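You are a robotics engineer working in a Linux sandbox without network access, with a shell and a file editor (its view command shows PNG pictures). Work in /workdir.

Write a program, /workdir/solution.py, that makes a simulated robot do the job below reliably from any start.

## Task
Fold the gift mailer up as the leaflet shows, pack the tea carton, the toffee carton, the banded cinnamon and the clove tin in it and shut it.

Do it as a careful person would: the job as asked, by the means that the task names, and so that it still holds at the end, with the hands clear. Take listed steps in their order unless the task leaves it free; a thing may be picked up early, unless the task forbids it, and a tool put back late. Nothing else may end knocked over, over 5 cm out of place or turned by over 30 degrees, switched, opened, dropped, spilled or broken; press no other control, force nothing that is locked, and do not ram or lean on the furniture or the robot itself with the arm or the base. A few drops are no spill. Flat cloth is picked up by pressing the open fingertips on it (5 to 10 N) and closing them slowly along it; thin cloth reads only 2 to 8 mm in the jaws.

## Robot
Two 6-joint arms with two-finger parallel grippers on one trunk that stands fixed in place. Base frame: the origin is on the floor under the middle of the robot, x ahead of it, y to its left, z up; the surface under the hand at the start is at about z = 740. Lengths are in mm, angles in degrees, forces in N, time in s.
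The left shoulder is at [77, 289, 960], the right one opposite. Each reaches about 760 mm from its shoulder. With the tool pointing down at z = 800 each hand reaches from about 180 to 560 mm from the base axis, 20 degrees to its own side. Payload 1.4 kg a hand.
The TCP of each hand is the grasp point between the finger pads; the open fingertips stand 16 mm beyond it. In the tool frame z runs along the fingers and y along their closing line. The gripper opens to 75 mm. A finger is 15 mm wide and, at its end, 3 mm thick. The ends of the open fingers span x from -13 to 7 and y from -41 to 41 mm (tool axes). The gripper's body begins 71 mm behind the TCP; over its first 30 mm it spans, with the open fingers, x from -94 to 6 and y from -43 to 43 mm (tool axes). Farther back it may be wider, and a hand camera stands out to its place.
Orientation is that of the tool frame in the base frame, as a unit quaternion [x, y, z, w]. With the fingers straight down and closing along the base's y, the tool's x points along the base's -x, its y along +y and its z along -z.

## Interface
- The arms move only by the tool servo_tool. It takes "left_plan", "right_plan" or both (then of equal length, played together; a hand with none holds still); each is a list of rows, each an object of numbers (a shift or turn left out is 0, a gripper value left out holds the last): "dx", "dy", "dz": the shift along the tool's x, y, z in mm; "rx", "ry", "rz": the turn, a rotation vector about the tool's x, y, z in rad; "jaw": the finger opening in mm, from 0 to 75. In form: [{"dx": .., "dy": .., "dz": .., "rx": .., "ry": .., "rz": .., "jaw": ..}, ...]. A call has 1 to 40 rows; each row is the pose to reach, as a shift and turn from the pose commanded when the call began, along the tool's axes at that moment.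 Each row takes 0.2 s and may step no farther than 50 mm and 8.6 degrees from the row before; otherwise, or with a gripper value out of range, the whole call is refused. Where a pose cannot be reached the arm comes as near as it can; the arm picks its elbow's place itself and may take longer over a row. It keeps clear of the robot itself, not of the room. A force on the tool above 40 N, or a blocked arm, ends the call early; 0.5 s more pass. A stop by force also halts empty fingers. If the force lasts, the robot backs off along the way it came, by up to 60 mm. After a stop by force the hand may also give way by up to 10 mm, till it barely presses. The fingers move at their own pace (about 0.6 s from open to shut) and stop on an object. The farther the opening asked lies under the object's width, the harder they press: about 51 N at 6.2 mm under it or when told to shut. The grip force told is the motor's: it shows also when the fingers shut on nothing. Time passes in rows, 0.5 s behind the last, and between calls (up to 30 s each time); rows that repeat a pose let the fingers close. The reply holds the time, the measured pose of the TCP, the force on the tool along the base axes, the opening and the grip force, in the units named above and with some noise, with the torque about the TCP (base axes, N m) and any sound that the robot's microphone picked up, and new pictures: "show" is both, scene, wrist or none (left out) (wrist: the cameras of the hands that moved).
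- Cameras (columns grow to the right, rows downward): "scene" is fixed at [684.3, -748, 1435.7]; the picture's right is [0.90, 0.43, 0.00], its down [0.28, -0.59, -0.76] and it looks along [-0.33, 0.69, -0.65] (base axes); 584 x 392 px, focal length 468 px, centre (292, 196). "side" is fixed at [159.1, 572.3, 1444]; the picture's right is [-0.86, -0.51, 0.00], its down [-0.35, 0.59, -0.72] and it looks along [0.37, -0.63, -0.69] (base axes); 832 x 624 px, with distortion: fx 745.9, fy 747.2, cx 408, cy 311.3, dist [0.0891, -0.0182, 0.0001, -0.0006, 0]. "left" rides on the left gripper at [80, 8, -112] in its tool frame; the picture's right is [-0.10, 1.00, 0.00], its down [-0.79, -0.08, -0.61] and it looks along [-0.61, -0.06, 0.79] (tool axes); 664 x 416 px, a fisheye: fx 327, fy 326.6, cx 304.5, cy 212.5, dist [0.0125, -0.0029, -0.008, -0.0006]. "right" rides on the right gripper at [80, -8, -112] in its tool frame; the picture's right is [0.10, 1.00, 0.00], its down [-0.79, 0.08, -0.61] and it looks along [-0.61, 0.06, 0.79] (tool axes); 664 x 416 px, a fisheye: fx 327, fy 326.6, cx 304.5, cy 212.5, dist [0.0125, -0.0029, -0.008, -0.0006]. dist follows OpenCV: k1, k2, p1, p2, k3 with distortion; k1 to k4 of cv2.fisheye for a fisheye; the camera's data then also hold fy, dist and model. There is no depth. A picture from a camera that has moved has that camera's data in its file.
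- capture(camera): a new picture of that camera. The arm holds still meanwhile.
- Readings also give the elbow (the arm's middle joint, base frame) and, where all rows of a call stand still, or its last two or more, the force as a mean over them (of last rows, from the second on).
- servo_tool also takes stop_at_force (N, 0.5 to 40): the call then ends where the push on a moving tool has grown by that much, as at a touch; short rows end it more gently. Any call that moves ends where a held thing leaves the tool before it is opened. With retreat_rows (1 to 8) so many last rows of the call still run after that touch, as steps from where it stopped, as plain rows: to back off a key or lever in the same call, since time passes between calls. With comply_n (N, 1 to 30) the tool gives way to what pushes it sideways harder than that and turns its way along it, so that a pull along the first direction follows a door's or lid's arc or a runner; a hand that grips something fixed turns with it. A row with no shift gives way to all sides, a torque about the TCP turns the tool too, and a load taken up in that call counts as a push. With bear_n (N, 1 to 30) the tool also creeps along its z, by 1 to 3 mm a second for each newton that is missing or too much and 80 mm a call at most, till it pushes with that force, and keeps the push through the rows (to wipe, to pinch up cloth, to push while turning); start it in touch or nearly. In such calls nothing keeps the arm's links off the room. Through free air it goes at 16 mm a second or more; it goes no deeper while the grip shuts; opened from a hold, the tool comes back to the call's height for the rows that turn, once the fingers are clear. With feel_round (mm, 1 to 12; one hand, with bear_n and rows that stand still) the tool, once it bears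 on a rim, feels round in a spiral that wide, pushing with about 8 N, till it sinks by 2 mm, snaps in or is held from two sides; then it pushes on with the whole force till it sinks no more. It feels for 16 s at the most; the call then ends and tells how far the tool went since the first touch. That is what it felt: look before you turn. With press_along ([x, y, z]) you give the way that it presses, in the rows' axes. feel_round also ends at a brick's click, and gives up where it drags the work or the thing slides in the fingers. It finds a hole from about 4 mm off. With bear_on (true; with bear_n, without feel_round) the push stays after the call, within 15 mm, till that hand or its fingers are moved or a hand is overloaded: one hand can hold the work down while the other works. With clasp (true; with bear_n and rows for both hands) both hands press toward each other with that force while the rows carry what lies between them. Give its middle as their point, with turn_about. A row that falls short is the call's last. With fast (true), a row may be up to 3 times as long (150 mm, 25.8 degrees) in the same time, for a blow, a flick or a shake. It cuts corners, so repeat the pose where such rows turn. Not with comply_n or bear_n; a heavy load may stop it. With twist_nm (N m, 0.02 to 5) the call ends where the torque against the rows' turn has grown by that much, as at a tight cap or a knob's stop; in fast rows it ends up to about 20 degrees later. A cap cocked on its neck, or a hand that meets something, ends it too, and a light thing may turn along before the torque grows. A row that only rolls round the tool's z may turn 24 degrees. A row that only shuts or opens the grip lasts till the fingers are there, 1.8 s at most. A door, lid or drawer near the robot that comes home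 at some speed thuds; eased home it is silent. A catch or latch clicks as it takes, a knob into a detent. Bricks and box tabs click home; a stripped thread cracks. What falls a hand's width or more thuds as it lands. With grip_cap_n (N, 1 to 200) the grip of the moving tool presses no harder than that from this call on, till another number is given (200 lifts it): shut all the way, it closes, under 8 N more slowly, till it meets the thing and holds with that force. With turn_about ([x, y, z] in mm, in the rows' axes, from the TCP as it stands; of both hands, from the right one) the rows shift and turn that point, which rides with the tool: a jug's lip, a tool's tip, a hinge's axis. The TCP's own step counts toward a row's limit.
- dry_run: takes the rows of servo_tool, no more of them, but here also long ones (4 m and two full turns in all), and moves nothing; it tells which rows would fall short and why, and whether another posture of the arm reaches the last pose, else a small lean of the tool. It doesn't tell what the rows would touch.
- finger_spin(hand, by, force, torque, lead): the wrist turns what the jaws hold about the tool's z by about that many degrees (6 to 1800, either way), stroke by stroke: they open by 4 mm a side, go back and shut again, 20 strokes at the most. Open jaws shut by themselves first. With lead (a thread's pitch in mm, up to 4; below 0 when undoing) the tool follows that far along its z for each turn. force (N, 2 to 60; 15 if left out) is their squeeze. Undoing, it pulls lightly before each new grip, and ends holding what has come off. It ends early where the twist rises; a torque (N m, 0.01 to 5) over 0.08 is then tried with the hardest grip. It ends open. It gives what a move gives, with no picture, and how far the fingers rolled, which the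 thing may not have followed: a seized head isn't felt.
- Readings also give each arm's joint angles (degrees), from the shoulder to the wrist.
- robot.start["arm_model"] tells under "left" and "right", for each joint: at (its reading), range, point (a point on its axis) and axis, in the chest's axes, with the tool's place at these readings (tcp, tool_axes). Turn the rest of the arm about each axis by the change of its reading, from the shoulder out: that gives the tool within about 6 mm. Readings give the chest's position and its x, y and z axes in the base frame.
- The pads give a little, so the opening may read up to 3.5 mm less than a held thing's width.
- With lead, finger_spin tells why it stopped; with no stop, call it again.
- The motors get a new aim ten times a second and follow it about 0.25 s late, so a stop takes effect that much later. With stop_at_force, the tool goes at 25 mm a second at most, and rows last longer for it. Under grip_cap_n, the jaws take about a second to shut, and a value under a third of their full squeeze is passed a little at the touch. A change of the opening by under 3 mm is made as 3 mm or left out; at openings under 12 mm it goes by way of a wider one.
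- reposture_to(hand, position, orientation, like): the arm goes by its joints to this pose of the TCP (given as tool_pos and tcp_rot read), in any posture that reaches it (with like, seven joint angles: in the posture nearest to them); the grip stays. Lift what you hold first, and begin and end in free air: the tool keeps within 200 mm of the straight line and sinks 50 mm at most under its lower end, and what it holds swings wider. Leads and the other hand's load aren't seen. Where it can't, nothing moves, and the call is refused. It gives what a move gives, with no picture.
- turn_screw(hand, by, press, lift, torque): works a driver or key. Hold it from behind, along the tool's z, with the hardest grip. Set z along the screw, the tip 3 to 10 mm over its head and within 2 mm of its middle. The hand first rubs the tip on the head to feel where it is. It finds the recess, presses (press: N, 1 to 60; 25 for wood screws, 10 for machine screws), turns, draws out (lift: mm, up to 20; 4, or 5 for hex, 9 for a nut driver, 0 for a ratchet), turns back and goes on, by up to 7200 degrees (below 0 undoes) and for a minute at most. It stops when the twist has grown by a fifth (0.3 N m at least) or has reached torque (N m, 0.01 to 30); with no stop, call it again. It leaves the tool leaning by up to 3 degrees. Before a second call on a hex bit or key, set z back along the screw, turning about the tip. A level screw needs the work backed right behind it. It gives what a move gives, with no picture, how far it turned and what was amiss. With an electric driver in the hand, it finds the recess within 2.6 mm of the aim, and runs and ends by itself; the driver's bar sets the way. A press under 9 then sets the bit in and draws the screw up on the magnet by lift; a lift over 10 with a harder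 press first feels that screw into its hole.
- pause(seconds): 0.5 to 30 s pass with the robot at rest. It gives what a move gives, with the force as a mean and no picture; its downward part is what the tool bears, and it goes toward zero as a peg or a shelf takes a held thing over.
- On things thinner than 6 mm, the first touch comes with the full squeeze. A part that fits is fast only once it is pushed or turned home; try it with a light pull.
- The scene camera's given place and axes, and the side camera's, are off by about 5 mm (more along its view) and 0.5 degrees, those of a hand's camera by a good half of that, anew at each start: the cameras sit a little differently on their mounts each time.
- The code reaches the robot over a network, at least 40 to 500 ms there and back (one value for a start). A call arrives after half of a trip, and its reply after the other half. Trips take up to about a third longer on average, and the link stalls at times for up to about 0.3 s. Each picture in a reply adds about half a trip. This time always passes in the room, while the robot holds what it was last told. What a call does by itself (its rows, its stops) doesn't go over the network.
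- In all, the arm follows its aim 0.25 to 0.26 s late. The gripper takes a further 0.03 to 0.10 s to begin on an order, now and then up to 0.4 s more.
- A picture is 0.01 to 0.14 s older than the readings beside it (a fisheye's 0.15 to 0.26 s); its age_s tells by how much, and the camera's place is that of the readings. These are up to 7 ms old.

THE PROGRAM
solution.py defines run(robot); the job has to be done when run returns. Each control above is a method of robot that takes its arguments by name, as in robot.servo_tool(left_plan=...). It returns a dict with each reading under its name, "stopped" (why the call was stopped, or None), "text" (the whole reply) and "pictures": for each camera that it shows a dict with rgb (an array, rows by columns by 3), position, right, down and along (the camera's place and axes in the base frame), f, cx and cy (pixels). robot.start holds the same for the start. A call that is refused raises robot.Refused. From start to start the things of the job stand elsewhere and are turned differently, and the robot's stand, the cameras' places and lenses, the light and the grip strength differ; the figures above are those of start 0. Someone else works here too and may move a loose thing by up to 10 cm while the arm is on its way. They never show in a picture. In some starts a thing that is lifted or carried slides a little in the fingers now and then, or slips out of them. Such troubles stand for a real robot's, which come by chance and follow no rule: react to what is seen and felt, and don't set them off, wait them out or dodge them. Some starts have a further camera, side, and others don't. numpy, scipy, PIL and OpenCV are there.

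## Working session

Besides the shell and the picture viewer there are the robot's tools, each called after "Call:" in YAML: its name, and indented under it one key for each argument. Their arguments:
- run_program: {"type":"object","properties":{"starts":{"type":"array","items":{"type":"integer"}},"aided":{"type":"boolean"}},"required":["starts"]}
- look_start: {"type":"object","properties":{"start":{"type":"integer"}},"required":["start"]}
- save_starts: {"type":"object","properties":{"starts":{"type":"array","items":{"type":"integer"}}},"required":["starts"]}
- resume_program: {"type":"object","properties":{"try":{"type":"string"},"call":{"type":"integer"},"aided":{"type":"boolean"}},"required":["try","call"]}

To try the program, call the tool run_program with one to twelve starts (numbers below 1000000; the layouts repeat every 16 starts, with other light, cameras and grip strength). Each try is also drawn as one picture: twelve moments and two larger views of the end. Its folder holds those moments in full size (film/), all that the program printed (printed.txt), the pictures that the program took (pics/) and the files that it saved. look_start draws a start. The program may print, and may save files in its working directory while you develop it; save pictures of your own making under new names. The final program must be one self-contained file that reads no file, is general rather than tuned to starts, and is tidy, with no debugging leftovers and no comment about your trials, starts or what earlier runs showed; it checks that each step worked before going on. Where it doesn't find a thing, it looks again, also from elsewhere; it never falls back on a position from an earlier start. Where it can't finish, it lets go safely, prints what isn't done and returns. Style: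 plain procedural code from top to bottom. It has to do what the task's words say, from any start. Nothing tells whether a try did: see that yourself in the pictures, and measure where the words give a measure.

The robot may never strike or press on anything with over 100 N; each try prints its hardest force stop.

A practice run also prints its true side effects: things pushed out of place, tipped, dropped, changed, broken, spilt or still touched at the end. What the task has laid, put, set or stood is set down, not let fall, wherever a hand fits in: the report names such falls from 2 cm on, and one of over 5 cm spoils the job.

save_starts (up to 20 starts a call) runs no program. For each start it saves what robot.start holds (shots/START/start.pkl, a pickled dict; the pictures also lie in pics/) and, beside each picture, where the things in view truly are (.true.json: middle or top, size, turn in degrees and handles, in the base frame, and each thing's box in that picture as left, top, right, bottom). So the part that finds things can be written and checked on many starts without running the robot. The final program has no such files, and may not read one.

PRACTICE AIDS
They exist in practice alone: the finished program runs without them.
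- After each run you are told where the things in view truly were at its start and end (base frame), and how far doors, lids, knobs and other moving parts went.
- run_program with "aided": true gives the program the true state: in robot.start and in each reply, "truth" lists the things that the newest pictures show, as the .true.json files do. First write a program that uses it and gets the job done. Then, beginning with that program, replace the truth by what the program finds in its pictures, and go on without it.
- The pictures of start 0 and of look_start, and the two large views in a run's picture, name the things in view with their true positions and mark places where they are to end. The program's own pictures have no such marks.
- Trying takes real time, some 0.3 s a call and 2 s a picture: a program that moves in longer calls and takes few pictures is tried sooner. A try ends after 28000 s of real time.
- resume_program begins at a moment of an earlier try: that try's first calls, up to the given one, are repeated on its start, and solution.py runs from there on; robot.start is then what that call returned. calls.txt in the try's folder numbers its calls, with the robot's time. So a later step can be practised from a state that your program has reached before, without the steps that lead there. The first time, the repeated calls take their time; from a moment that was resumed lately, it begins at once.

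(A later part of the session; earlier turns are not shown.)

```bash
cd /workdir; cat parts/40_arrange.py parts/50_fold.py
```

```text
# ------------------------------------------------------------ making room

CENTRE = np.array([45, 0, 0])
WORK = 438
ANY_HOLD = [holding(pitch, roll) for roll in (0, 9, -9) for pitch in (PITCH, 20, 0, -20)]


def shoulder(hand):
    return np.array([60, 300 * SIDE[hand], TABLE])


def nearest_hand(place):
    return "left" if place[1] > -30 else "right"


def overview(robot, swing, pitch):
    """Pictures of the table from both hands, held high and swung outward by so many degrees."""
    for hand, side in SIDE.items():
        heading = turn(Z, swing * side)
        travel(robot, hand, shoulder(hand) + heading @ (250, 0, 250), heading @ holding(pitch),
               jaw=75, settle=3)
    return [photograph(robot, hand) for hand in SIDE]


def fixed_cameras(robot):
    return [name for name in robot.start["pictures"] if name not in SIDE]


def survey(robot):
    """Find the blank, learn the errors of cameras and arms from it, and chart the table."""
    close = overview(robot, -25, 25)
    for pose in ((10, 5), (35, 20), (-5, 45)):
        close += overview(robot, *pose)
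        fixed = [photograph(robot, name) for name in fixed_cameras(robot)]
        place, match = find_blank(fixed + close)
        say('blank',place,match)
        if match > 0.5:
            break
    else:
        raise Trouble("the mailer's blank was not found")
    for hand in SIDE:
        fit_fingertips([view for view in close if view["name"] == hand])
    assume(PLACE, place, np.array([15, 15, 4]))
    fit_views(fixed)
    fit_views(close, (40, 30, 20, 12, 6, 4, 3, 3))
    map_table(fixed + close)
    return fixed + close


def search(robot, names, views=()):
    """Find goods on the table, looking from more and more places."""
    for pose in ((0, 15), (35, 15), (-35, 15), (10, 40), None):
        found = {name: find_good(views, name) for name in names if views}
        room.update({name: seen for name, seen in found.items() if seen is not None})
        names = [name for name in names if found.get(name) is None]
        if not names:
            return
        if pose:
            views = overview(robot, *pose) + [photograph(robot, "scene")]
    raise Trouble("not found: " + ", ".join(names))


def work_place():
    """Where the blank's middle can lie before the robot, clear of the leaflet and the edge."""
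    places = np.outer(np.arange(348, 484, 4.0), X)
    ahead = charted(room["clear"], places[:, None] + [(241, y, 0) for y in (-90, 0, 90)]).min(axis=1)
    behind = charted(room["table"], places[:, None] + [(-175, y, 0) for y in (-200, 200)]).max(axis=1)
    cost = (np.abs(places[:, 0] - WORK) + 9 * np.maximum(16 - ahead, 0)
            + 3 * np.maximum(8 - behind, 0) + 999 * (ahead == 0))
    return places[cost.argmin()]


def astray():
    """The shift and turn that would bring the mailer to its place, and how much is too much.

    Close to the trunk the flat blank lies askew, which leaves a hand room at its front edge.
    Once the lid stands up, clear of the leaflet, the mailer can move out.
    """
    ahead = room["middle"][0]
    yaw = np.interp(ahead, (360, 408), (33, 0))
    if folded("front") > 50:
        ahead, yaw = WORK if folded("back") > 60 else ahead, 0
    shift = (ahead * X - at(*CENTRE)) * (1, 1, 0)
    return shift, wrap(yaw - belief["values"][2]), np.interp(ahead, (365, WORK), (7, 11))


def swept():
    """How far each cell is from all that the blank, and later the hands, will pass over."""
    start, shift = belief["values"][PLACE], astray()[0]
    passed = np.any([footprint(start + shift * part) for part in np.linspace(0, 1, 12)], axis=0)
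    return CELL * distance_transform_edt(~passed & (np.abs(GRID[..., 1]) > 300))


def draw_near(robot, hand, name):
    """Slide a good that lies too far off or too close in for a grip, by a finger on its top."""
    out = unit((room[name][:3] - shoulder(hand)) * (1, 1, 0)) if room[name][0] > 300 else -X
    top = GOODS[name][2] * Z
    rots = [aim(out * slope - Z, np.cross(Z, out) * SIDE[hand]) for slope in (0.4, 0.6, 0.8, 1, 1.3)]
    rot = next((rot for rot in rots if leeway(hand, room[name][:3] + 20 * out + top, rot) > 10), rots[-1])
    travel(robot, hand, room[name][:3] - 15 * out + 90 * Z, rot, jaw=75, settle=2)
    seen = find_good([photograph(robot, hand)], name, near=room[name][:3])
    if seen is None:
        return
    place = seen[:3] + top - 4 * out
    others = np.array([room[other][:3] for other in GOODS if other != name])
    length = np.clip(np.linalg.norm(place - shoulder(hand)) - 500, 40, 170)
    ends = [place - length * turn(Z, angle) @ out for angle in (0, 20, -20, 40, -40)]
    end = max(ends, key=lambda end: min(90, np.linalg.norm(
        np.linspace(place, end, 8)[2:, None] - others, axis=2).min()))
    hold_down(robot, hand, place, rot, 5, 0)
    pull = 2.5 * unit(end - place) - 5 * Z
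    move(robot, hand, (place, rot, pull), (end, rot, pull), step=8, settle=2)
    room[name] = np.r_[where(hand)[0][:2], TABLE, seen[3]]
    lift_off(robot, hand, 70)


def set_aside(robot, hand, name, distance):
    """Carry a good, low over the table, to a free spot beside the work."""
    free = ((distance > 80) & (room["table"] > 55) & (GRID[..., 0] > 348)
            & (np.linalg.norm((GRID - shoulder(hand))[..., :2], axis=2) < 470))
    for other in set(GOODS) - {name}:
        free &= np.linalg.norm((GRID - room[other][:3])[..., :2], axis=2) > 115
    if not free.any():
        raise Trouble(f"there is no free spot for the {name}")
    spot = min(GRID[free], key=lambda spot: np.linalg.norm(spot - room[name][:3]))
    grip = take(robot, hand, name, ANY_HOLD)
    if grip is None:
        return False
    goal, hold = np.r_[spot[:2], TABLE, 0], grip[1]
    move(robot, hand, grip_at(*grip, 32), point=GRIP, step=12, settle=0, patience=0)
    travel(robot, hand, *grip_at(goal, hold, 32), GRIP, settle=0, patience=0)
    set_down(robot, hand, name, goal, hold)
    move(robot, hand, grip_at(goal, hold, 90), point=GRIP, settle=0)
    return True


def make_ready(robot, name):
    """See to it that a good lies out of the way, where it can be gripped for packing."""
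    distance = swept()
    for _ in range(6):
        pose = room[name]
        hand = nearest_hand(pose)
        if (charted(distance, corners(name, pose)).min() > 35
                and choose_grip(hand, name, pose, [holding()])):
            return
        try:
            if choose_grip(hand, name, pose, ANY_HOLD) is None:
                draw_near(robot, hand, name)
            elif set_aside(robot, hand, name, distance):
                return
            else:
                search(robot, [name])
        except Trouble as trouble:
            recover(robot, trouble)
            search(robot, [name])
    raise Trouble(f"the {name} could not be set ready")


def recover(robot, trouble):
    """After a move that went wrong, set down what is held, let go and take both hands away."""
    print("trouble:", trouble)
    say('RECOVER',trouble)
    for hand, side in SIDE.items():
        place, rot = where(hand)
        with suppress(Trouble):
            if arms[hand]["jaw"] == 0 and arms[hand]["width"] > 20:
                place[2] = TABLE + 8
            move(robot, hand, (place, rot), step=8, settle=2)
        with suppress(Trouble):
            set_jaws(robot, hand, min(arms[hand]["width"] + 20, 75))
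        with suppress(Trouble):
            if place[2] < TABLE + 150:
                back = 60 * rot[:, 2] * (rot[0, 2] < 0, 1, 1)
                move(robot, hand, (place - back + 40 * Z, rot), step=12)
        with suppress(Trouble):
            travel(robot, hand, np.array([350, 260 * side, TABLE + 240]), holding(10))
        with suppress(robot.Refused):
            take_up_command(robot, hand)


def still_there(robot, hand):
    """Look from above whether the mailer is where it was last seen."""
    before = at(0, 0, 0)
    doubt(PLACE, (3, 3, 1))
    return misfit(look(robot, hand)) < 0.08 and np.linalg.norm(at(0, 0, 0) - before) < 15


def best_stroke(strokes):
    """Of strokes (hand, places, cost), the one that gets farthest, and tool axes for it."""
    plans = []
    for hand, places, cost in strokes:
        for spin in (0, -45, 45, -90, 90):
            rot = turn(Z, spin) @ TOOL_DOWN
            good = list(takewhile(lambda place: charted(room["table"], place) > 30
                                  and leeway(hand, place, rot) > 12, places))
            if len(good) > 3:
                plans.append((len(good) - cost - abs(spin) / 200, hand, np.array(good), rot))
    if not plans:
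        raise Trouble("the blank lies out of reach")
    return max(plans, key=lambda plan: plan[0])[1:]


def drag_blank(robot, shift):
    """Press two fingertips on the blank and slide it as far as one hand can, up to a shift."""
    shifts = np.linspace(0 * shift, 1.15 * shift, 16)
    hand, places, rot = best_stroke(
        (hand, at(x, y, CARD) + shifts, np.hypot(x - CENTRE[0], y) / 30)
        for hand in SIDE for x in (-50, 0, 50, 120, 185) for y in (-45, 0, 45))
    travel(robot, hand, places[0] + 75 * Z, rot, jaw=75, settle=2)
    if still_there(robot, hand):
        pull = 6 * unit(shift) - 12 * Z
        hold_down(robot, hand, places[0], rot, 12, 75)
        move(robot, hand, (places[0], rot, pull), (places[-1], rot, pull), step=11, settle=3)
        rep(('dragged',len(places),local(places[0]),local(places[-1])),hand)
        lift_off(robot, hand, 100)


def swing_blank(robot, angle):
    """Pin the blank's middle with one hand, and push it round by an edge with the other."""
    middle, way, strokes = at(*CENTRE), np.sign(angle), []
    for x, y in ((58, 205), (-58, -205), (252, -93)):
        arc = [middle + turn(Z, part) @ (at(x, y * way, 0) - middle)
               for part in np.r_[-5 * way, -2.5 * way, steps(0, angle, 4)]]
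        strokes += [(hand, list(takewhile(lambda place: side * (place - middle)[1] > 60, arc)), 0)
                    for hand, side in SIDE.items()]
    hand, places, rot = best_stroke(strokes)
    pin = aim(np.array([0.4, 0.6 * SIDE[hand], -1]), -X)
    travel(robot, OTHER[hand], middle + 80 * Z, pin, jaw=75, settle=2)
    if not still_there(robot, OTHER[hand]):
        return
    hold_down(robot, OTHER[hand], middle + CARD * Z, pin, 8, 0)
    travel(robot, hand, places[0] + 60 * Z, rot, jaw=0)
    hold_down(robot, hand, places[0], rot, 5, 0)
    stops = [(place, rot, 2 * push - 5 * Z) for place, push in zip(places, unit(np.gradient(places, axis=0)))]
    move(robot, hand, *stops[:-1], step=12, settle=2)
    follow(robot, hand, [(*stop, 0) for stop in (stops[-2], stops[-1], stops[-1])], most=4)
    rep(('swung',len(places),local(places[0]),local(places[-1])),hand)
    move(robot, hand, (places[-2], rot), (places[-2] + 80 * Z, rot), step=20)
    lift_off(robot, OTHER[hand], 80)


def lay_blank(robot):
    """Slide and turn the blank till it lies at the work place."""
    for _ in range(16):
        shift, angle, slack = astray()
        try:
            if np.linalg.norm(shift / (slack, 18, 1)) > 1 + (abs(angle) > 3) * (shift[0] > -slack):
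                drag_blank(robot, shift)
            elif abs(angle) > 3:
                swing_blank(robot, angle)
            else:
                return
        except Trouble as trouble:
            recover(robot, trouble)
        views = overview(robot, -25, 25) + [photograph(robot, "scene")]
        assume(PLACE, find_blank(views)[0], np.array([8, 8, 3]))
        fit_views(views)
    raise Trouble("the blank could not be laid straight")


# ----------------------------------------------------------------- folding

DWELL = 10


def hold_down(robot, hand, place, rot, force, jaw):
    move(robot, hand, (place + 60 * Z, rot), (place + 15 * Z, rot), jaw=jaw, step=30)
    move(robot, hand, (place, rot), (place, rot, -force * Z), step=5.5)


def lift_off(robot, hand, height=60, jaw=None):
    place, rot = where(hand, which="planned")
    move(robot, hand, (place, rot), (place + height * Z, rot), jaw=jaw)


def peel(robot, hand, panel, edge, rot, angle, squeeze):
    """Raise a flat panel: one finger bears behind its crease, the other rolls its edge up."""
    out = toward(*PANELS[panel][1])
    hinge, press = np.cross(out, Z), -(11 + 1.15 * squeeze) * (Z + 0.17 * out)
    rot = turn(hinge, -2) @ rot
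    move(robot, hand, (on(panel, edge) - 32.5 * out + 25 * Z, rot), jaw=75, step=35, settle=2)
    glance(robot, hand)
    place = on(panel, edge) - 32.5 * out
    move(robot, hand, (place, rot), (place, rot, -12 * Z), step=10)
    point = fingertip(rot, -out, 75)
    place, rot = where(hand, point)
    move(robot, hand, (place, rot, press), (place, turn(hinge, -1) @ rot, press), point=point)
    point = fingertip(rot, -out, set_jaws(robot, hand, 50, cap=squeeze))
    rep('shut',hand)
    place, rot = where(hand, point)
    stops = [(place, turn(hinge, part) @ rot, press) for part in np.linspace(0, angle, 16)]
    move(robot, hand, *stops, point=point)
    rep('rolled',hand)
    held = arms[hand]["width"] > 52.5
    place, rot = stops[-1][:2]
    set_jaws(robot, hand, 75)
    move(robot, hand, (place, rot), (place + 15 * Z + 5 * out, rot),
         (place + 70 * Z, turn(hinge, -angle) @ rot), point=point)
    if not held:
        raise Trouble(f"the fingers slipped off the {panel} wall")


def against(crease, panel, spot, angle, rot, moment):
    """A stop that holds a crease at an angle by a spot of a panel, against a moment in N mm."""
    place = on(panel, spot, {crease: angle})
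    way = on(panel, spot, {crease: angle + 1}) - place
    return place, rot, way * np.radians(moment) / dot(way, way)


def steps(first, last, step=9):
    return np.linspace(first, last, 2 + int(abs(last - first) / step))


def pinch(robot, hand, cap):
    """Shut the fingers on card."""
    if not 1 < set_jaws(robot, hand, 0, cap) < 9:
        raise Trouble(f"the {hand} fingers missed the card")


def hold_base(robot):
    hold_down(robot, "left", at(34, 62, CARD), aim(-0.55 * Y - Z, Y), 17, 0)


def front_grip(angle, tip=0):
    """A grip on the front wall at an angle, with the base tipped up about the back crease."""
    hinge, axis = at(56.5, 0, CARD / 2), toward(0, 1, 0)
    place = on("front", (-91, -40, 0), {"front": angle})
    return (hinge + turn(axis, tip) @ (place - hinge),
            turn(axis, angle + tip - 90) @ tool((0, 0.8, -1), (0, -1, 0)))


def overfold_front(robot):
    """Turn the gripped front wall in over the base, hold it there to set, and let it go."""
    move(robot, "right", *[(*front_grip(angle), -3 * Z) for angle in steps(82, 128, 7)],
         front_grip(128))
    rot = front_grip(128)[1]
    set_jaws(robot, "right", 20)
    point = fingertip(rot, toward(-1, 0, 0), 20)

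    def stop(angle, moment):
        return against("front", "front", (-103, -40, -3), angle, rot, moment)

    place = stop(146, 0)[0]
    move(robot, "right", stop(126, 240), stop(136, 280), (place, rot, toward(3, 0, -8)),
         (place, rot, toward(4, 0, -12)), point=point, step=5)
    robot.pause(seconds=DWELL)
    move(robot, "right", *[stop(angle, 0) for angle in steps(142, 125)], point=point, step=12)
    stops = [(stop(angle, 0)[0], front_grip(angle)[1]) for angle in steps(120, 80)]
    move(robot, "right", *stops, point=point, jaw=35)
    lift_off(robot, "right", 70)


def fold_front(robot):
    """Push the front wall up by its raised edge, against a finger in line; grip and overfold it."""
    def scoop(angle):
        force = between(angle, {16: (6.5, 0, 0.8), 26: (6.8, 0, 0.8), 45: (5.5, 0, 0.3), 66: (4.5, 0, 0)})
        return on("front", (-119.2, -30, -CARD / 2), {"front": angle}), rot, toward(*force)

    brace = at(42, -10, CARD), tool((-0.4, -1.1, -1), (0, 1, 0))
    hold_down(robot, "left", *brace, 21, 0)
    move(robot, "left", (*brace, toward(-2.5, 0, -21)))
    rot, start = front_grip(82)[1], min(folded("front"), 60)
    place = scoop(start)[0]
    pad = fingertip(rot, toward(-1, 0, 0), 72.6) - min(16, (place[2] - TABLE - 6) / 0.78) * Z
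    move(robot, "right", (place + toward(-12, -20, 75), rot), (place + toward(-12, 0, 0), rot),
         point=pad, jaw=75, step=18)
    move(robot, "right", (place, rot), *[scoop(angle) for angle in steps(start, 66, 5)], point=pad)
    move(robot, "right", front_grip(82), jaw=25, step=6, grip_cap_n=30)
    pinch(robot, "right", 30)
    lift_off(robot, "left", 70)
    hold_base(robot)
    doubt(PLACE, (8, 8, 3))
    assume(CREASE["front"], 80, 5)
    look(robot, "left", "right")
    overfold_front(robot)
    lift_off(robot, "left", 90)


def crease_back(robot):
    """Hold the back wall down and tip the base up by the front wall. Ends with the base held."""
    hold_down(robot, "left", at(83, 60, CARD), tool((-0.05, -0.4, -1), (0, 1, 0)), 14, 0)
    place, rot = front_grip(folded("front"))
    move(robot, "right", (place + toward(0, -50, 85), rot), jaw=40, step=35)
    move(robot, "right", (place, rot), front_grip(82), step=20, settle=2)
    pinch(robot, "right", 30)
    tips = [front_grip(82 - 0.68 * tip, tip) for tip in np.linspace(0, 75, 11)]
    move(robot, "right", *tips, *tips[:4:-1])
    lift_off(robot, "left", 130)
    move(robot, "right", *tips[4::-1])
    hold_base(robot)
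    doubt(PLACE, (8, 8, 3))
    assume(CREASE["front"], 79, 5)
    assume(CREASE["back"], 23, 6)
    look(robot, "left", "right")
    let_go(robot, "right", 40)


def between(value, table):
    """Read off a table of {value: point} by straight lines."""
    return np.array([np.interp(value, list(table), column) for column in zip(*table.values())])


def fold_back(robot):
    """Sweep the lid up from behind: first with the base held, then on with a side wall held."""
    def stop(angle, moment):
        along = between(angle, {20: (0.5, 0.75, -0.45), 45: (0.25, 0.88, -0.4),
                                75: (-0.1, 0.95, -0.28), 100: (-0.2, 0.85, -0.45),
                                135: (0, 0.75, -0.65)})
        spot = between(angle, {20: (250, -88, -7), 70: (242, -85, -7), 85: (205, -85, -9),
                               110: (136, -85, -13), 146: (131, -85, -15)})
        return against("back", "back", spot, angle, tool(along, (-1, 0, 0)), moment)

    point, start = TIP - 27 * Z, min(folded("back") - 4, 65)
    place, rot, _ = stop(start, 0)
    move(robot, "right", (at(30, -200, 130), rot), (place - 60 * rot[:, 2] + toward(-20, -30, 15), rot),
         (place - 45 * rot[:, 2], rot), (place, rot), point=point, jaw=0)
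    move(robot, "right", *[stop(angle, 220) for angle in steps(start, 70)], point=point, step=15)
    robot.pause(seconds=3)
    move(robot, "right", *[stop(angle, 0) for angle in steps(65, 30)], point=point)
    lift_off(robot, "left", 90)
    hold_down(robot, "left", at(0, 205, CARD), tool((0, -0.7, -1), (0, 1, 0)), 20, 75)
    move(robot, "right", *[stop(angle, 220) for angle in steps(30, 105, 5)], point=point, step=15)
    place, rot, _ = stop(146, 0)
    move(robot, "right", *[stop(angle, 220) for angle in steps(105, 146, 3)],
         (place, rot, toward(-4.5, 0, -13.5)), point=point, step=15)
    robot.pause(seconds=DWELL)
    peek(robot, "scene",'back max')
    place, rot, _ = stop(72, 0)
    move(robot, "right", *[stop(angle, 0) for angle in steps(142, 72, 6)],
         (place + toward(-10, -70, 10), stop(30, 0)[1]), point=point)
    lift_off(robot, "left")


def front_hold(hand):
    side = SIDE[hand]
    return at(-56.5, 48 * side, 44), tool((0, -side, -1), (0, side, 0))


def hold_front(robot, hand, bear=13):
    """Grip the front wall, set it upright and bear down on it."""
    side, (place, rot) = SIDE[hand], front_hold(hand)
    wall = on("front", (-101, 48 * side, 0))
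    move(robot, hand, (wall + toward(0, 60 * side, 85), rot), jaw=45, step=35)
    move(robot, hand, (wall, rot), step=20, settle=2)
    pinch(robot, hand, 35)
    move(robot, hand, (place, rot), settle=2)
    move(robot, hand, (place, rot, -bear * Z))
    assume(CREASE["front"], 90, 2)
    glance(robot, OTHER[hand])


def glance(robot, hand):
    """Make sure from one hand that the mailer is still where it was."""
    before = at(0, 0, 0)
    doubt(PLACE, (4, 4, 2))
    if misfit(look(robot, hand)) > 0.05 or np.linalg.norm(at(0, 0, 0) - before) > 22:
        raise Trouble("the mailer has moved")


def let_go(robot, hand, jaw, back=80):
    """Take the push off, open the fingers and draw them back."""
    place, rot = where(hand)
    move(robot, hand, (place, rot), settle=2)
    set_jaws(robot, hand, jaw)
    move(robot, hand, (place + 10 * Z - back * rot[:, 2], rot))


def stand_by(robot, *hands):
    """Take hands out to their own sides, where their cameras see the whole mailer."""
    middle = np.maximum(at(-30, 0, 215), (300, -np.inf, 0))
    plans = {hand: path(hand, (middle + 205 * SIDE[hand] * Y,
                               aim(np.array([0.15, -0.75 * SIDE[hand], -0.65]), -X)), step=35)
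             for hand in hands}
    send(robot, plans, dict.fromkeys(hands, 75), settle=3)
    for hand in hands:
        if arms[hand]["unsure"]:
            take_up_command(robot, hand)


def ear_tool(hand, wall, angle):
    poses = {"front": {0: (0.45, -0.58, -0.8, -0.3, 1, 0), 90: (0.15, -0.7, -0.7, -0.25, 1, 0),
                       150: (0.05, -0.65, -0.72, -0.15, 1, 0)},
             "back": {10: (-0.1, -0.75, -0.65, -1, 0, 0), 50: (0.3, -0.72, -0.65, -1, 0, 0),
                      90: (0.8, -0.65, -0.65, -1, 0, 0), 150: (1, -0.6, -0.68, -1, 0, 0)}}[wall]
    return tool(*between(angle, poses).reshape(2, 3) * (1, SIDE[hand], 1))


def fold_ear(robot, hand, wall):
    """Push an ear round, low down so that its wall stays put, and hold it there to set."""
    side, ear, end = SIDE[hand], f"{hand} {wall} ear", 1 if wall == "back" else -1

    def stop(angle, moment):
        return against(ear, ear, (79 * end, 136 * side, -5), angle, ear_tool(hand, wall, angle),
                       moment)

    start = folded(ear)
    place, rot, _ = stop(start - 32, 0)
    move(robot, hand, (place + toward(0, 75 * side, 75), rot),
         (place + toward(0, 20 * side, 15), rot), jaw=0, step=35)
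    move(robot, hand, (place, rot), *[stop(angle, 65) for angle in steps(start, 152, 8)], step=10)
    robot.pause(seconds=DWELL)

    rot = stop(120, 0)[1]
    stops = [(stop(angle, 0)[0], rot) for angle in steps(135, 80, 15)]
    move(robot, hand, *stops, (stops[-1][0] + toward(-10, 65 * side, 60), rot))


def stand_lid_up(robot, hand):
    """Push the back wall upright by the tuck flap; its crease's friction then keeps it there."""
    side = SIDE[hand]
    rot = tool((0.15, -0.8 * side, -0.6), (-1, 0, 0))

    def stop(angle, moment):
        return against("back", "back", (262, 68 * side, -9), angle, rot, moment)

    start = folded("back") - 7
    place = stop(start, 0)[0]
    move(robot, hand, (at(20, 175 * side, 250), rot), (place - 75 * rot[:, 2], rot), (place, rot),
         jaw=0, step=35)
    move(robot, hand, *[stop(angle, 90) for angle in steps(start, 93, 3)], step=12)
    place = stop(83, 0)[0]
    move(robot, hand, (place, rot), (place - 75 * rot[:, 2], rot), (at(0, 175 * side, 250), rot))


def side_tool(hand, lean, pitch=0.55):
    """Fingers that close across a side wall, leaning out from the mailer by so many degrees."""
    return turn(toward(SIDE[hand], 0, 0), -lean) @ tool((pitch, 0, -1), (-1, 0, 0))


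def roll_side(robot, hand):
    """Lift a side upright and roll its end over the ears.

    The upper finger draws away from the creases as it pushes, so that both of them bend.
    """
    side, corner = SIDE[hand], np.array([4, 0, 16])

    def stop(outer, top, inner, lever, force, lean=55, jaw=56):
        angles = {f"{hand} outer": outer, f"{hand} top": top, f"{hand} inner": inner}
        place = on(f"{hand} inner", (0, (173 + lever) * side, -2), angles)
        way, rot = np.radians(outer + top + inner + 65), side_tool(hand, lean)
        return (place + rot[:, 1] * np.sign(rot[:, 1] @ toward(0, side, 0)) * jaw / 2, rot,
                force * toward(0, side * np.cos(way), np.sin(way)), jaw)

    rot = side_tool(hand, 55)
    move(robot, hand, (at(0, 255 * side, 90), rot), (at(0, 250 * side, 22), rot), point=corner,
         jaw=0, step=35)
    lifts = [stop(outer, 4, 31, 40 - 0.38 * outer, 1, jaw=0)[:3] for outer in steps(0, 58, 15)]
    move(robot, hand, (at(0, 245 * side, 5), rot), (at(0, 215 * side, 5), rot), *lifts,
         point=corner, step=10)
    for jaw in (20, 40, 56):
        move(robot, hand, stop(58, 4, 31, 17, 0.6, jaw=jaw)[:3], point=corner, jaw=jaw, settle=0)
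    follow(robot, hand, [
        stop(75, 4, 33, 16, 1.2), stop(90, 6, 38, 16, 2.5), stop(90, 12, 48, 18, 4, 52),
        stop(90, 25, 50, 21, 4, 45), stop(90, 42, 50, 24, 3.7, 36), stop(90, 60, 50, 28, 3.3, 25),
        stop(88, 76, 50, 33, 3, 12), stop(86, 84, 54, 40, 2.7, 3, 50)], corner)
    move(robot, hand, (at(5, 85 * side, 20), side_tool(hand, 0), -2 * Z), point=corner, jaw=38)


def seat_tabs(robot, hand):
    """Squeeze a rolled side shut, and press its tabs into their slots with the palm."""
    side, palm, rot = SIDE[hand], np.array([5, 0, -71]), side_tool(hand, 0, 1.1)
    place, inward = at(-32, 99 * side, 71), toward(0, -side, 0)
    move(robot, hand, (place + 12 * inward, rot, -Z), point=palm, jaw=33, step=12)
    sounds.clear()
    for force in (14, 18, 22):
        move(robot, hand, (place, rot, inward), point=palm, jaw=0, grip_cap_n=21 + force, settle=7)
        move(robot, hand, (place, rot, inward - force * Z), point=palm)
        set_jaws(robot, hand, 9)
        set_jaws(robot, hand, 14)
        if "click" in sounds:
            break
    move(robot, hand, (place, rot), (place + 30 * Z, side_tool(hand, 0)), point=palm, jaw=25)
    return "click" in sounds
```

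```bash
cd /workdir; cat parts/60_pack.py parts/70_shut.py parts/80_steps.py parts/90_run.py
```

```text
# ----------------------------------------------------------------- packing
# Three goods lie side by side on the mailer's floor, and the tin on the tea carton.

PACKING = {"banded cinnamon": (4, -57, CARD), "toffee carton": (6, 49, CARD),
           "tea carton": (6, -8, CARD), "clove tin": (16, -6, CARD + 20)}


def packed(name):
    place = (room[name][:3] - at(0, 0, 0)) @ turn(Z, belief["values"][2])
    return abs(place[0]) < 60 and abs(place[1]) < 104


def pack(robot, hand, name):
    """Take a good, carry it low to the mailer's side, lift it over the wall and lay it in."""
    grip = take(robot, hand, name, [holding()])
    if grip is None:
        return
    spot = np.array(PACKING[name])
    hold = holding(roll=spot[1] / 7)

    def pose(x, y, z):
        return np.r_[at(x, y, z), belief["values"][2]]

    def carry(*stops):
        move(robot, hand, *[grip_at(pose(*stop), hold) for stop in stops], point=GRIP, patience=0)

    beside = 205 * SIDE[hand]
    move(robot, hand, grip_at(*grip, 32), point=GRIP, step=12, settle=0, patience=0)
    travel(robot, hand, *grip_at(pose(0, beside, 32), hold), GRIP, settle=0, patience=0)
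    carry((0, beside, 70), (0, 0.8 * beside, 80), (*spot[:2], 80), (*spot[:2], 80))
    doubt(PLACE, (2, 2, 1))
    look(robot, hand)
    carry((*spot[:2], 70))
    set_down(robot, hand, name, pose(*spot), hold)
    move(robot, hand, grip_at(pose(*spot[:2], 85), hold), point=GRIP, settle=0)
    move(robot, hand, grip_at(pose(0, beside, 100), hold), point=GRIP, step=35, jaw=75)


# ---------------------------------------------------------------- shutting

def fold_wing(robot, hand, angle=160):
    """Draw a wing round with one finger, then squeeze it against the lid to set."""
    side, wing = SIDE[hand], hand + " wing"
    rot = tool((0, -side, -0.58), (0, 0, -1))
    point = fingertip(rot, toward(-1, 0, 0), 56)

    def stop(angle, moment):
        return against(wing, wing, (165, 131 * side, -3), angle, rot, moment)

    start = folded(wing)
    place = stop(start - 28, 0)[0]
    move(robot, hand, (place + toward(0, 55 * side, 30), rot), (place, rot), point=point, jaw=56, step=35)
    move(robot, hand, *[stop(part, 115) for part in steps(start, 125, 8)], point=point, step=10)
    peek(robot,'scene','125')
    jaw = 3 + 38 * np.tan(np.radians(180 - angle))
    middle = on("lid", (176, 55 * side, jaw / 2 - CARD / 2))
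    move(robot, hand, (middle, rot), jaw=jaw, grip_cap_n=200, settle=3)
    robot.pause(seconds=DWELL)
    peek(robot,'scene','max')
    move(robot, hand, (stop(135, 0)[0], rot), point=fingertip(rot, toward(-1, 0, 0), 36), jaw=36)
    move(robot, hand, *[stop(part, 0) for part in steps(125, 85, 10)],
         (stop(85, 0)[0] + toward(0, 80 * side, 30), rot), point=point, jaw=56)


def crease_tuck(robot):
    """Grip the tuck flap and turn it as far as the wrist goes."""
    def grip(angle):
        return (on("tuck", (266, -40, 0), {"tuck": angle}),
                turn(toward(0, -1, 0), angle) @ tool((0, 0.55, -1), (0, -1, 0)))

    start = folded("tuck")
    place, rot = grip(start)
    move(robot, "right", (at(0, -170, 285), rot), (place - 60 * rot[:, 2], rot), (place, rot), jaw=50,
         step=30)
    pinch(robot, "right", 30)
    move(robot, "right", *[grip(angle) for angle in steps(start, 78, 6)])
    robot.pause(seconds=DWELL / 2)
    move(robot, "right", *[grip(angle) for angle in steps(78, 45, 6)])
    let_go(robot, "right", 30, 60)


def shut_lid(robot):
    """Press the tuck flap down, carry it in between the fingertips and press the lid home."""
    def stop(lid, tuck, force, ahead, jaw):
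        rot = turn(toward(0, -1, 0), 4 + 0.58 * lid) @ tool((0, 0.45, -1), (0, -1, 0))
        near = on("tuck", (274, -25, -2), {"lid": lid, "tuck": tuck})
        return (near - rot @ (fingertip(rot, toward(-1, 0, 0), jaw) - TIP), rot,
                toward(ahead, 0, -force), jaw)

    start = folded("tuck")
    place, rot = stop(0, start, 0, 0, 75)[:2]
    move(robot, "right", (place + toward(-15, -30, 45), rot), (place + 8 * Z, rot), jaw=75, step=25)
    follow(robot, "right", [stop(7, 65, 2.5, 0.9, 75), stop(7, 85, 4.5, 1.6, 75),
                            stop(7, 105, 5, 1.7, 66), stop(8, 122, 5, 1.7, 52),
                            stop(10, 132, 5, 1, 38)], most=3)
    follow(robot, "right", [stop(lid, 132, 4.5, 0, 38) for lid in (18, 28, 38, 48, 58, 66, 72, 72)],
           most=5)
    peek(robot,'scene','in')
    rot = tool((0.1, -0.95, -1), (0, 1, 0))

    def press(lid, force):
        return on("lid", (205, 58, -2), {"lid": lid}), rot, -force * Z

    move(robot, "left", (press(62, 0)[0] + toward(10, 60, 70), rot), press(58, 0), jaw=0, step=30)
    move(robot, "left", press(74, 3.5), step=8)
    peek(robot,'scene','held')
    place, rot = where("right")
    point = fingertip(rot, toward(-1, 0, 0), 56)
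    move(robot, "right", (place, rot), settle=2)
    move(robot, "right", (at(-52, -25, 73), rot), point=point, jaw=56, step=6, settle=3)
    peek(robot,'scene','open')
    lift_off(robot, "right", 90)
    rot = tool((0.1, -0.95, -1), (0, 1, 0))
    peek(robot,'scene','free')
    move(robot, "left", *[press(lid, 5) for lid in steps(74, 90, 5)], step=10)
    peek(robot,'scene','90')
    move(robot, "left", press(90, 15), settle=3)
    peek(robot,'scene','pressed')
    lift_off(robot, "left", 70)



# --------------------------------------------------------------- the steps
# Each step returns the creases that it has worked on, with the angles it expects of them.

def inspect(robot, expected):
    """Measure the mailer from both sides; failing that, from above."""
    doubt([CREASE[crease] for crease in ("front", "back", "lid")], 2.5)
    for crease, angle in expected.items():
        assume(CREASE[crease], angle, 5)
    stand_by(robot, "left", "right")
    for hand in SIDE:
        assume(PLAY[hand], 0, JOINT_PLAY)
    views = [photograph(robot, name) for name in ("left", "right", "scene")]
    if not (fit_mailer(views, expected) or fit_mailer(views + overview(robot, -25, 25), expected)):
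        raise Trouble("the mailer is not seen as it should be")
    return views


def set_straight(robot):
    """Bring the mailer back to the work place if it has strayed."""
    shift, angle, slack = astray()
    if abs(shift[0]) < 1.5 * slack and abs(shift[1]) < 28 and abs(angle) < 7:
        return
    if folded("front") < 50:
        lay_blank(robot)
    else:
        hand, yaw = nearest_hand(at(-56.5, 0, 0)), belief["values"][2] + angle
        place = at(*CENTRE) + shift - turn(Z, yaw) @ CENTRE
        hold_front(robot, hand, 0)
        assume(PLACE, (*place[:2], yaw), np.array([6, 6, 3]))
        move(robot, hand, front_hold(hand), step=8, settle=3)
        let_go(robot, hand, 45)
    inspect(robot, {})


def attempt(robot, work, expected, done):
    """Do a piece of work till the pictures show that it is done."""
    for _ in range(N.get('tries',3)):
        try:
            set_straight(robot)
            work()
            inspect(robot, expected)
        except Trouble as trouble:
            recover(robot, trouble)
            inspect(robot, {crease: folded(crease) for crease in expected})
        if done():
            return
        say('NOT DONE',expected)
    raise Trouble("could not fold: " + ", ".join(expected))


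def raise_front_edge(robot):
    squeezes = iter((10, 13, 8))
    stand_by(robot, "left", "right")
    attempt(robot, lambda: peel(robot, "right", "front", (-119.2, -70, 0),
                                tool((0, 0.12, -1), (0, -1, 0)), 44, next(squeezes)),
            {"front": 16}, lambda: folded("front") > 10)


def raise_side_edges(robot):
    for hand, side in SIDE.items():
        crease, squeezes = f"{hand} inner", iter((7, 10, 7))
        attempt(robot, lambda: peel(robot, hand, crease, (0, 233.7 * side, 0),
                                    side_tool(hand, 0, 0.08), 52, next(squeezes)),
                {crease: 21}, lambda: folded(crease) > 12)


def raise_front(robot):
    for hand in SIDE:
        doubt(CREASE[f"{hand} front ear"], 1)

    def work():
        fold_front(robot)
        for hand in SIDE:
            assume(CREASE[f"{hand} front ear"], -15, 4)

    attempt(robot, work, {"front": 85}, lambda: folded("front") > 74)


def raise_back(robot):
    def work():
        if folded("back") < 14:
            crease_back(robot)
        else:
            hold_base(robot)
        fold_back(robot)
        doubt(CREASE["front"], 5)
        assume(CREASE["left inner"], 14, 5)
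        for hand in SIDE:
            assume(CREASE[f"{hand} back ear"], -16, 4)

    attempt(robot, work, {"back": 88}, lambda: folded("back") > 76)


def turn_ears_in(robot):
    for hand in SIDE:
        ears = {f"{hand} {wall} ear": wall for wall in ("back", "front")}

        def work():
            hold_front(robot, OTHER[hand])
            for ear, wall in ears.items():
                if folded(ear) < 76:
                    fold_ear(robot, hand, wall)
            stand_by(robot, hand)
            let_go(robot, OTHER[hand], 45)
            doubt([CREASE["front"], CREASE["back"]], 7)

        attempt(robot, work, dict.fromkeys(ears, 90), lambda: min(map(folded, ears)) >= 76)


def roll_sides(robot):
    for hand in ("right", "left"):
        def work():
            hold_front(robot, OTHER[hand])
            if folded("back") < 85:
                stand_lid_up(robot, hand)
                stand_by(robot, hand)
                assume(CREASE["back"], 87, 5)
                glance(robot, hand)
            roll_side(robot, hand)
            seat_tabs(robot, hand)
            let_go(robot, hand, 25, 55)
            stand_by(robot, hand)
            let_go(robot, OTHER[hand], 45)

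        work()
        if "click" not in sounds:
            raise Trouble(f"the {hand} tabs did not click")
        for crease in ("outer", "top", "inner", "front ear", "back ear"):
            assume(CREASE[f"{hand} {crease}"], 90, 0.5)
        assume(CREASE["front"], 90, 1)
        assume(CREASE["back"], 89, 1.5)
        inspect(robot, {})
        save(hand + 'side')


def pack_goods(robot):
    for name in PACKING:
        for _ in range(4):
            try:
                set_straight(robot)
                make_ready(robot, name)
                pack(robot, nearest_hand(room[name]), name)
            except Trouble as trouble:
                recover(robot, trouble)
            search(robot, [name], inspect(robot, {}))
            goods()
            say('   found',name,local(room[name][:3]),room[name][3])
            if packed(name):
                break
        else:
            raise Trouble(f"the {name} could not be packed")


def turn_flaps_in(robot):
    for hand in SIDE:
        def work():
            hold_front(robot, OTHER[hand])
            fold_wing(robot, hand)
            stand_by(robot, hand)
            let_go(robot, OTHER[hand], 45)

        attempt(robot, work, {f"{hand} wing": 92}, lambda: folded(f"{hand} wing") > 82)

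    def work():
        hold_front(robot, "left")
        crease_tuck(robot)
        stand_by(robot, "right")
        let_go(robot, "left", 45)

    attempt(robot, work, {"tuck": 41}, lambda: folded("tuck") > 30)


def shut(robot):
    shut_lid(robot)
    assume(CREASE["tuck"], 90, 1)
    inspect(robot, {"lid": 90})


def clear_table(robot):
    search(robot, list(GOODS), survey(robot))
    room["middle"] = work_place()
    say('goal',room['middle'])
    for name in sorted(GOODS, key=lambda name: room[name][0]):
        make_ready(robot, name)


STEPS = [clear_table, lay_blank, raise_front_edge, raise_front, raise_side_edges, raise_back,
         turn_ears_in, roll_sides, pack_goods, turn_flaps_in, shut]


def run(robot):
    start_belief()
    arms.update({hand: {"jaw": 75, "unsure": False} for hand in SIDE})
    note_readings(robot.start)
    for hand in SIDE:
        rest_where_read(hand)
    for number, step in enumerate(STEPS):
        try:
            step(robot)
        except (Trouble, robot.Refused) as trouble:
            recover(robot, trouble)
            print("not done:", ", ".join(left.__name__.replace("_", " ") for left in STEPS[number:]))
            return
    print("done")
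```

```bash
cd /workdir; cat parts/10_model.py; cat sm.sh lg.sh show.py
```

```text
import re
from contextlib import suppress
from copy import deepcopy
from itertools import takewhile

import cv2
import numpy as np
from scipy.ndimage import (binary_opening, distance_transform_edt, gaussian_filter,
                           gaussian_filter1d, label, map_coordinates)
from scipy.spatial.transform import Rotation

TABLE = 740.0
CARD = 2.8
X, Y, Z = np.eye(3)
SIDE = {"left": 1, "right": -1}
OTHER = {"left": "right", "right": "left"}


def unit(vector):
    return vector / (np.linalg.norm(vector, axis=-1, keepdims=True) + 1e-12)


def dot(a, b):
    return np.sum(a * b, axis=-1)


def turn(axis, degrees):
    x, y, z = axis
    cross = np.array([[0, -z, y], [z, 0, -x], [-y, x, 0]])
    angle = np.radians(degrees)
    return np.eye(3) + np.sin(angle) * cross + (1 - np.cos(angle)) * cross @ cross


def wrap(degrees, period=360):
    return (degrees + period / 2) % period - period / 2


# ---------------------------------------------------------------- the arms

JOINT_POINTS = np.array([[60, 0, 960], [80, 0, 960], [80, 0, 1224], [325, 0, 1284],
                         [325, 0, 1210], [325, 0, 1174.0]]) - 300 * Y
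JOINT_AXES = np.array([Z, Y, Y, Y, -X, -Z])
JOINT_ZERO = np.array([0, 0, 90, 90, 90, 0.0])
JOINT_LOW = np.array([-148, -88, 2, -88, 2, -118.0])
JOINT_HIGH = np.array([173, 118, 175, 88, 178, 118.0])
TOOL_ZERO = np.array([281, -300, 1043.7])
TOOL_DOWN = np.diag([-1, 1, -1.0])


def forward(hand, joints):
    """TCP, tool axes, and a point on and the direction of each joint's axis."""
    rot, shift, points, axes = np.eye(3), np.zeros(3), [], []
    for point, axis, angle in zip(JOINT_POINTS, JOINT_AXES, joints - JOINT_ZERO):
        points.append(rot @ point + shift)
        axes.append(rot @ axis)
        step = turn(axis, angle)
        shift = shift + rot @ (point - step @ point)
        rot = rot @ step
    mirror = np.diag([1, -SIDE[hand], 1])
    return (mirror @ (rot @ TOOL_ZERO + shift), mirror @ rot @ TOOL_DOWN @ mirror,
            np.array(points) @ mirror, -SIDE[hand] * np.array(axes) @ mirror)


def inverse(hand, position, rot):
    """Joint angles for a tool pose, and the room left to the nearest limit."""
    mirror = np.diag([1, -SIDE[hand], 1])
    position, rot = mirror @ position, mirror @ rot @ mirror
    wrist = position - 166.3 * rot[:, 2] - 44 * rot[:, 0] - JOINT_POINTS[0]
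    swing = np.degrees(np.arctan2(wrist[1], wrist[0]))
    rot = turn(Z, -swing) @ rot
    pitch = np.arctan2(-rot[0, 2], -rot[2, 2])
    lean = -np.degrees(np.arcsin(np.clip(rot[1, 2], -1, 1)))
    rest = (turn(Y, np.degrees(pitch)) @ turn(-X, lean)).T @ rot @ TOOL_DOWN
    out = np.hypot(wrist[0], wrist[1]) - 20 + 74 * np.sin(pitch)
    up = wrist[2] + 74 * np.cos(pitch)
    upper, fore, span = 264, np.hypot(245, 60), np.hypot(out, up)
    bend = np.arccos(np.clip((span**2 - upper**2 - fore**2) / (2 * upper * fore), -1, 1))
    shoulder = np.arctan2(out, up) - np.arctan2(fore * np.sin(bend), upper + fore * np.cos(bend))
    elbow = bend + np.arctan2(60, 245)
    joints = np.r_[swing, np.degrees([shoulder, elbow, pitch + np.pi - shoulder - elbow]),
                   90 + lean, -np.degrees(np.arctan2(rest[1, 0], rest[0, 0]))]
    return joints, min((joints - JOINT_LOW).min(), (JOINT_HIGH - joints).min(),
                       upper + fore - span)


# -------------------------------------------------------------- the mailer
# Its own axes: x from the front wall to the lid, y to the left, z up.

def mirrored(half):
    return half + [(x, -y) for x, y in half[::-1]]


def lay_out_panels():
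    """Each panel's parent, its way out from its crease, that crease's place, and its outline."""
    panels = {
        "base": (None, X, 0, mirrored([(-56.5, 103.2), (56.5, 103.2)])),
        "front": ("base", -X, 56.5, mirrored(
            [(-56.5, 100), (-119.2, 100), (-119.2, 10), (-113, 8), (-109.5, 3)])),
        "back": ("base", X, 56.5, mirrored([(56.5, 100), (119.5, 100)])),
        "lid": ("back", X, 119.5, mirrored([(119.5, 92), (229.5, 92)])),
        "tuck": ("lid", X, 229.5, mirrored(
            [(229.5, 87.8), (264, 87.8), (275, 85), (283.5, 77), (286.3, 66)])),
    }
    ear = np.array([(59, 100), (59, 152), (102, 152), (115.6, 128), (117, 100)])
    wing = [(120, 92), (124.4, 104.4), (135, 120.3), (152, 135.4), (171, 146), (204, 146),
            (223.6, 92)]
    inner = [(54, 173), (51, 233.7), (41, 233.7), (39, 236.5), (21, 236.5), (19, 233.7)]
    for side, sign in SIDE.items():
        for name, parent, crease, outline in [
            ("front ear", "front", 100, ear * (-1, 1)),
            ("back ear", "back", 100, ear),
            ("wing", "lid", 92, wing),
            ("outer", "base", 103.2,
             [(58.2, 103.2), (58.2, 166.3), (-58.2, 166.3), (-58.2, 103.2)]),
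            ("top", side + " outer", 166.3, [(54, 166.3), (54, 173), (-54, 173), (-54, 166.3)]),
            ("inner", side + " top", 173, inner + [(-x, y) for x, y in inner[::-1]]),
        ]:
            panels[f"{side} {name}"] = (parent, sign * Y, crease, np.array(outline) * (1, sign))
    return panels


PANELS = lay_out_panels()
NAMES = list(PANELS)
PARENTS = [NAMES.index(panel[0]) if panel[0] else -1 for panel in PANELS.values()]
SLOTS = [np.array([(18.3, 94.3), (41.7, 94.3), (41.7, 98.7), (18.3, 98.7)]) * (a, b)
         for a in (1, -1) for b in (1, -1)]


def draw_blank():
    """The flat blank as a map of panel numbers, two cells a millimetre."""
    chart = np.full((1200, 1200), -1, np.int16)
    shapes = [(panel[3], number) for number, panel in enumerate(PANELS.values())]
    for outline, number in shapes + [(slot, -1) for slot in SLOTS]:
        cv2.fillPoly(chart, [np.int32(np.round(np.array(outline) * 2 + 600))], number)
    return chart


BLANK = draw_blank()


def panel_at(flat):
    cell = np.clip(np.round(flat[..., :2] * 2 + 600), 0, 1199).astype(int)
    return BLANK[cell[..., 1], cell[..., 0]]


def sample_edges():
    """Points along all edges: panel, place, outward normal, and whether it is a crease."""
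    rows = []
    shapes = [(panel[3], number) for number, panel in enumerate(PANELS.values())]
    for outline, number in shapes + [(slot, 0) for slot in SLOTS]:
        corners = np.c_[np.array(outline, float), np.zeros(len(outline))]
        for a, b in zip(corners, np.roll(corners, -1, axis=0)):
            count = int(np.linalg.norm(b - a) / 4)
            for point in a + np.outer((np.arange(count) + 0.5) / max(count, 1), b - a):
                normal = unit(np.cross(b - a, Z))
                if panel_at(point - 1.5 * normal) != number:
                    normal = -normal
                beyond = panel_at(point + 1.5 * normal)
                if beyond < 0 or PARENTS[beyond] != number:
                    rows.append((number, point, normal, beyond >= 0 and beyond == PARENTS[number]))
    return [np.array(column) for column in zip(*rows)]


def sample_rims():
    """Points round each panel, close enough for its outline to bend in a fisheye picture."""
    rows = []
    for number, panel in enumerate(PANELS.values()):
        corners = np.c_[np.array(panel[3], float), np.zeros(len(panel[3]))]
        for a, b in zip(corners, np.roll(corners, -1, axis=0)):
            count = 1 + int(np.linalg.norm(b - a) / 30)
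            rows += [(number, point) for point in np.linspace(a, b, count, endpoint=False)]
    return [np.array(column) for column in zip(*rows)]


EDGE_PANEL, EDGE_POINT, EDGE_NORMAL, EDGE_CREASE = sample_edges()
RIM_PANEL, RIM_POINT = sample_rims()

# What is estimated: the mailer's place, its creases, and the errors of joints and cameras.
PLACE = slice(0, 3)
CREASE = {name: 2 + number for number, name in enumerate(NAMES) if number}
BUILD = {"left": slice(19, 32), "right": slice(32, 45)}
PLAY = {"left": slice(45, 51), "right": slice(51, 57)}
MOUNT = {"left": slice(57, 63), "right": slice(63, 69), "scene": slice(69, 75),
         "side": slice(75, 81)}


def panel_frames(values):
    """For each panel the turn and shift that take the flat blank to the room."""
    rots = [turn(Z, values[2])]
    shifts = [np.array([values[0], values[1], TABLE + CARD / 2])]
    for name, parent in zip(NAMES[1:], PARENTS[1:]):
        out, crease = PANELS[name][1:3]
        step = turn((out[1], -out[0], 0), values[CREASE[name]])
        shifts.append(shifts[parent] + rots[parent] @ (out - step @ out) * crease)
        rots.append(rots[parent] @ step)
    return np.array(rots), np.array(shifts)


def card_hits(frames, eye, points):
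    """How far from the eye each ray through the points meets each panel (inf for a miss)."""
    rots, shifts = frames
    eyes = np.einsum("kji,kj->ki", rots, eye - shifts)[:, None]
    rays = np.einsum("kji,nj->kni", rots, unit(points - eye))
    far = -eyes[..., 2] / (rays[..., 2] + 1e-9)
    hit = panel_at(eyes + far[..., None] * rays) == np.arange(len(NAMES))[:, None]
    return np.where(hit & (far > 0), far, np.inf)
#!/bin/bash
# summary of a run: last saved step, troubles
for d in /workdir/runs/$1; do echo "== $(basename $d): $(grep SAVED $d/log.txt | tail -1 | cut -d' ' -f2-6) | $(tail -2 $d/log.txt | grep -o 'DONE\|TROUBLE.*')"; grep -n 'RECOVER\|NOT DONE\|missed\|^!!' $d/log.txt | cut -c1-${2:-150}; grep -A8 Traceback $d/printed.txt | tail -3; done
#!/bin/bash
# lg.sh RUNGLOB from_regex nlines
for d in /workdir/runs/$1; do echo "== $(basename $d)"; awk "/$2/{f=1} f" $d/log.txt | head -${3:-60} | sed -E 's/ (lfe|lbe|rfe|rbe|lo|ro|lt|rt|li|ri|front|back)=(8[789]|9[012])\??(\/(8[6789]|9[0123]))?\b\??//g; s/ [a-z]+=-?[0-2]\??\/-?[0-2]\b//g; s/  +/ /g; s/array//g; s/^ ?fit \[([^]]*)\]/f \1/; s/'"'"'//g' | cut -c1-${4:-200}; done
import sys,glob,cv2,numpy as np
# usage: show.py RUN(or -1) cols name...   names: pics ids or film ids (f03)
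d=sorted(glob.glob('/workdir/runs/*'))[int(sys.argv[1])] if sys.argv[1][0]=='-' else glob.glob(f'/workdir/runs/{sys.argv[1]}*')[0]
cols=int(sys.argv[2]);fs=[]
allp=sorted(glob.glob(d+'/pics/*.png'))
for n in sys.argv[3:]:
    if n[0]=='f':fs+=sorted(glob.glob(d+f'/film/{n[1:]}*.png'))
    elif n[0]=='L':fs+=allp[-int(n[1:]):]
    elif n[0]=='D':fs+=sorted(glob.glob(d+f'/{n[1:]}*.jpg'))
    else:fs+=sorted(glob.glob(d+f'/pics/{n}*.png'))
W=min(664,1992//cols);H=W*416//664;ims=[]
for f in fs:
    im=cv2.imread(f);k=min(W/im.shape[1],H/im.shape[0]);im=cv2.resize(im,None,fx=k,fy=k,interpolation=cv2.INTER_AREA);im=(255*(im/255.)**.8).astype(np.uint8)
    c=np.zeros((H,W,3),np.uint8);c[:im.shape[0],:im.shape[1]]=im[:H,:W];cv2.putText(c,f.split('/')[-1][:-4],(3,14),0,.5,(0,255,255),1);ims.append(c)
while len(ims)%cols:ims.append(ims[0]*0)
cv2.imwrite('/tmp/g.png',np.vstack([np.hstack(ims[i:i+cols]) for i in range(0,len(ims),cols)]))
```

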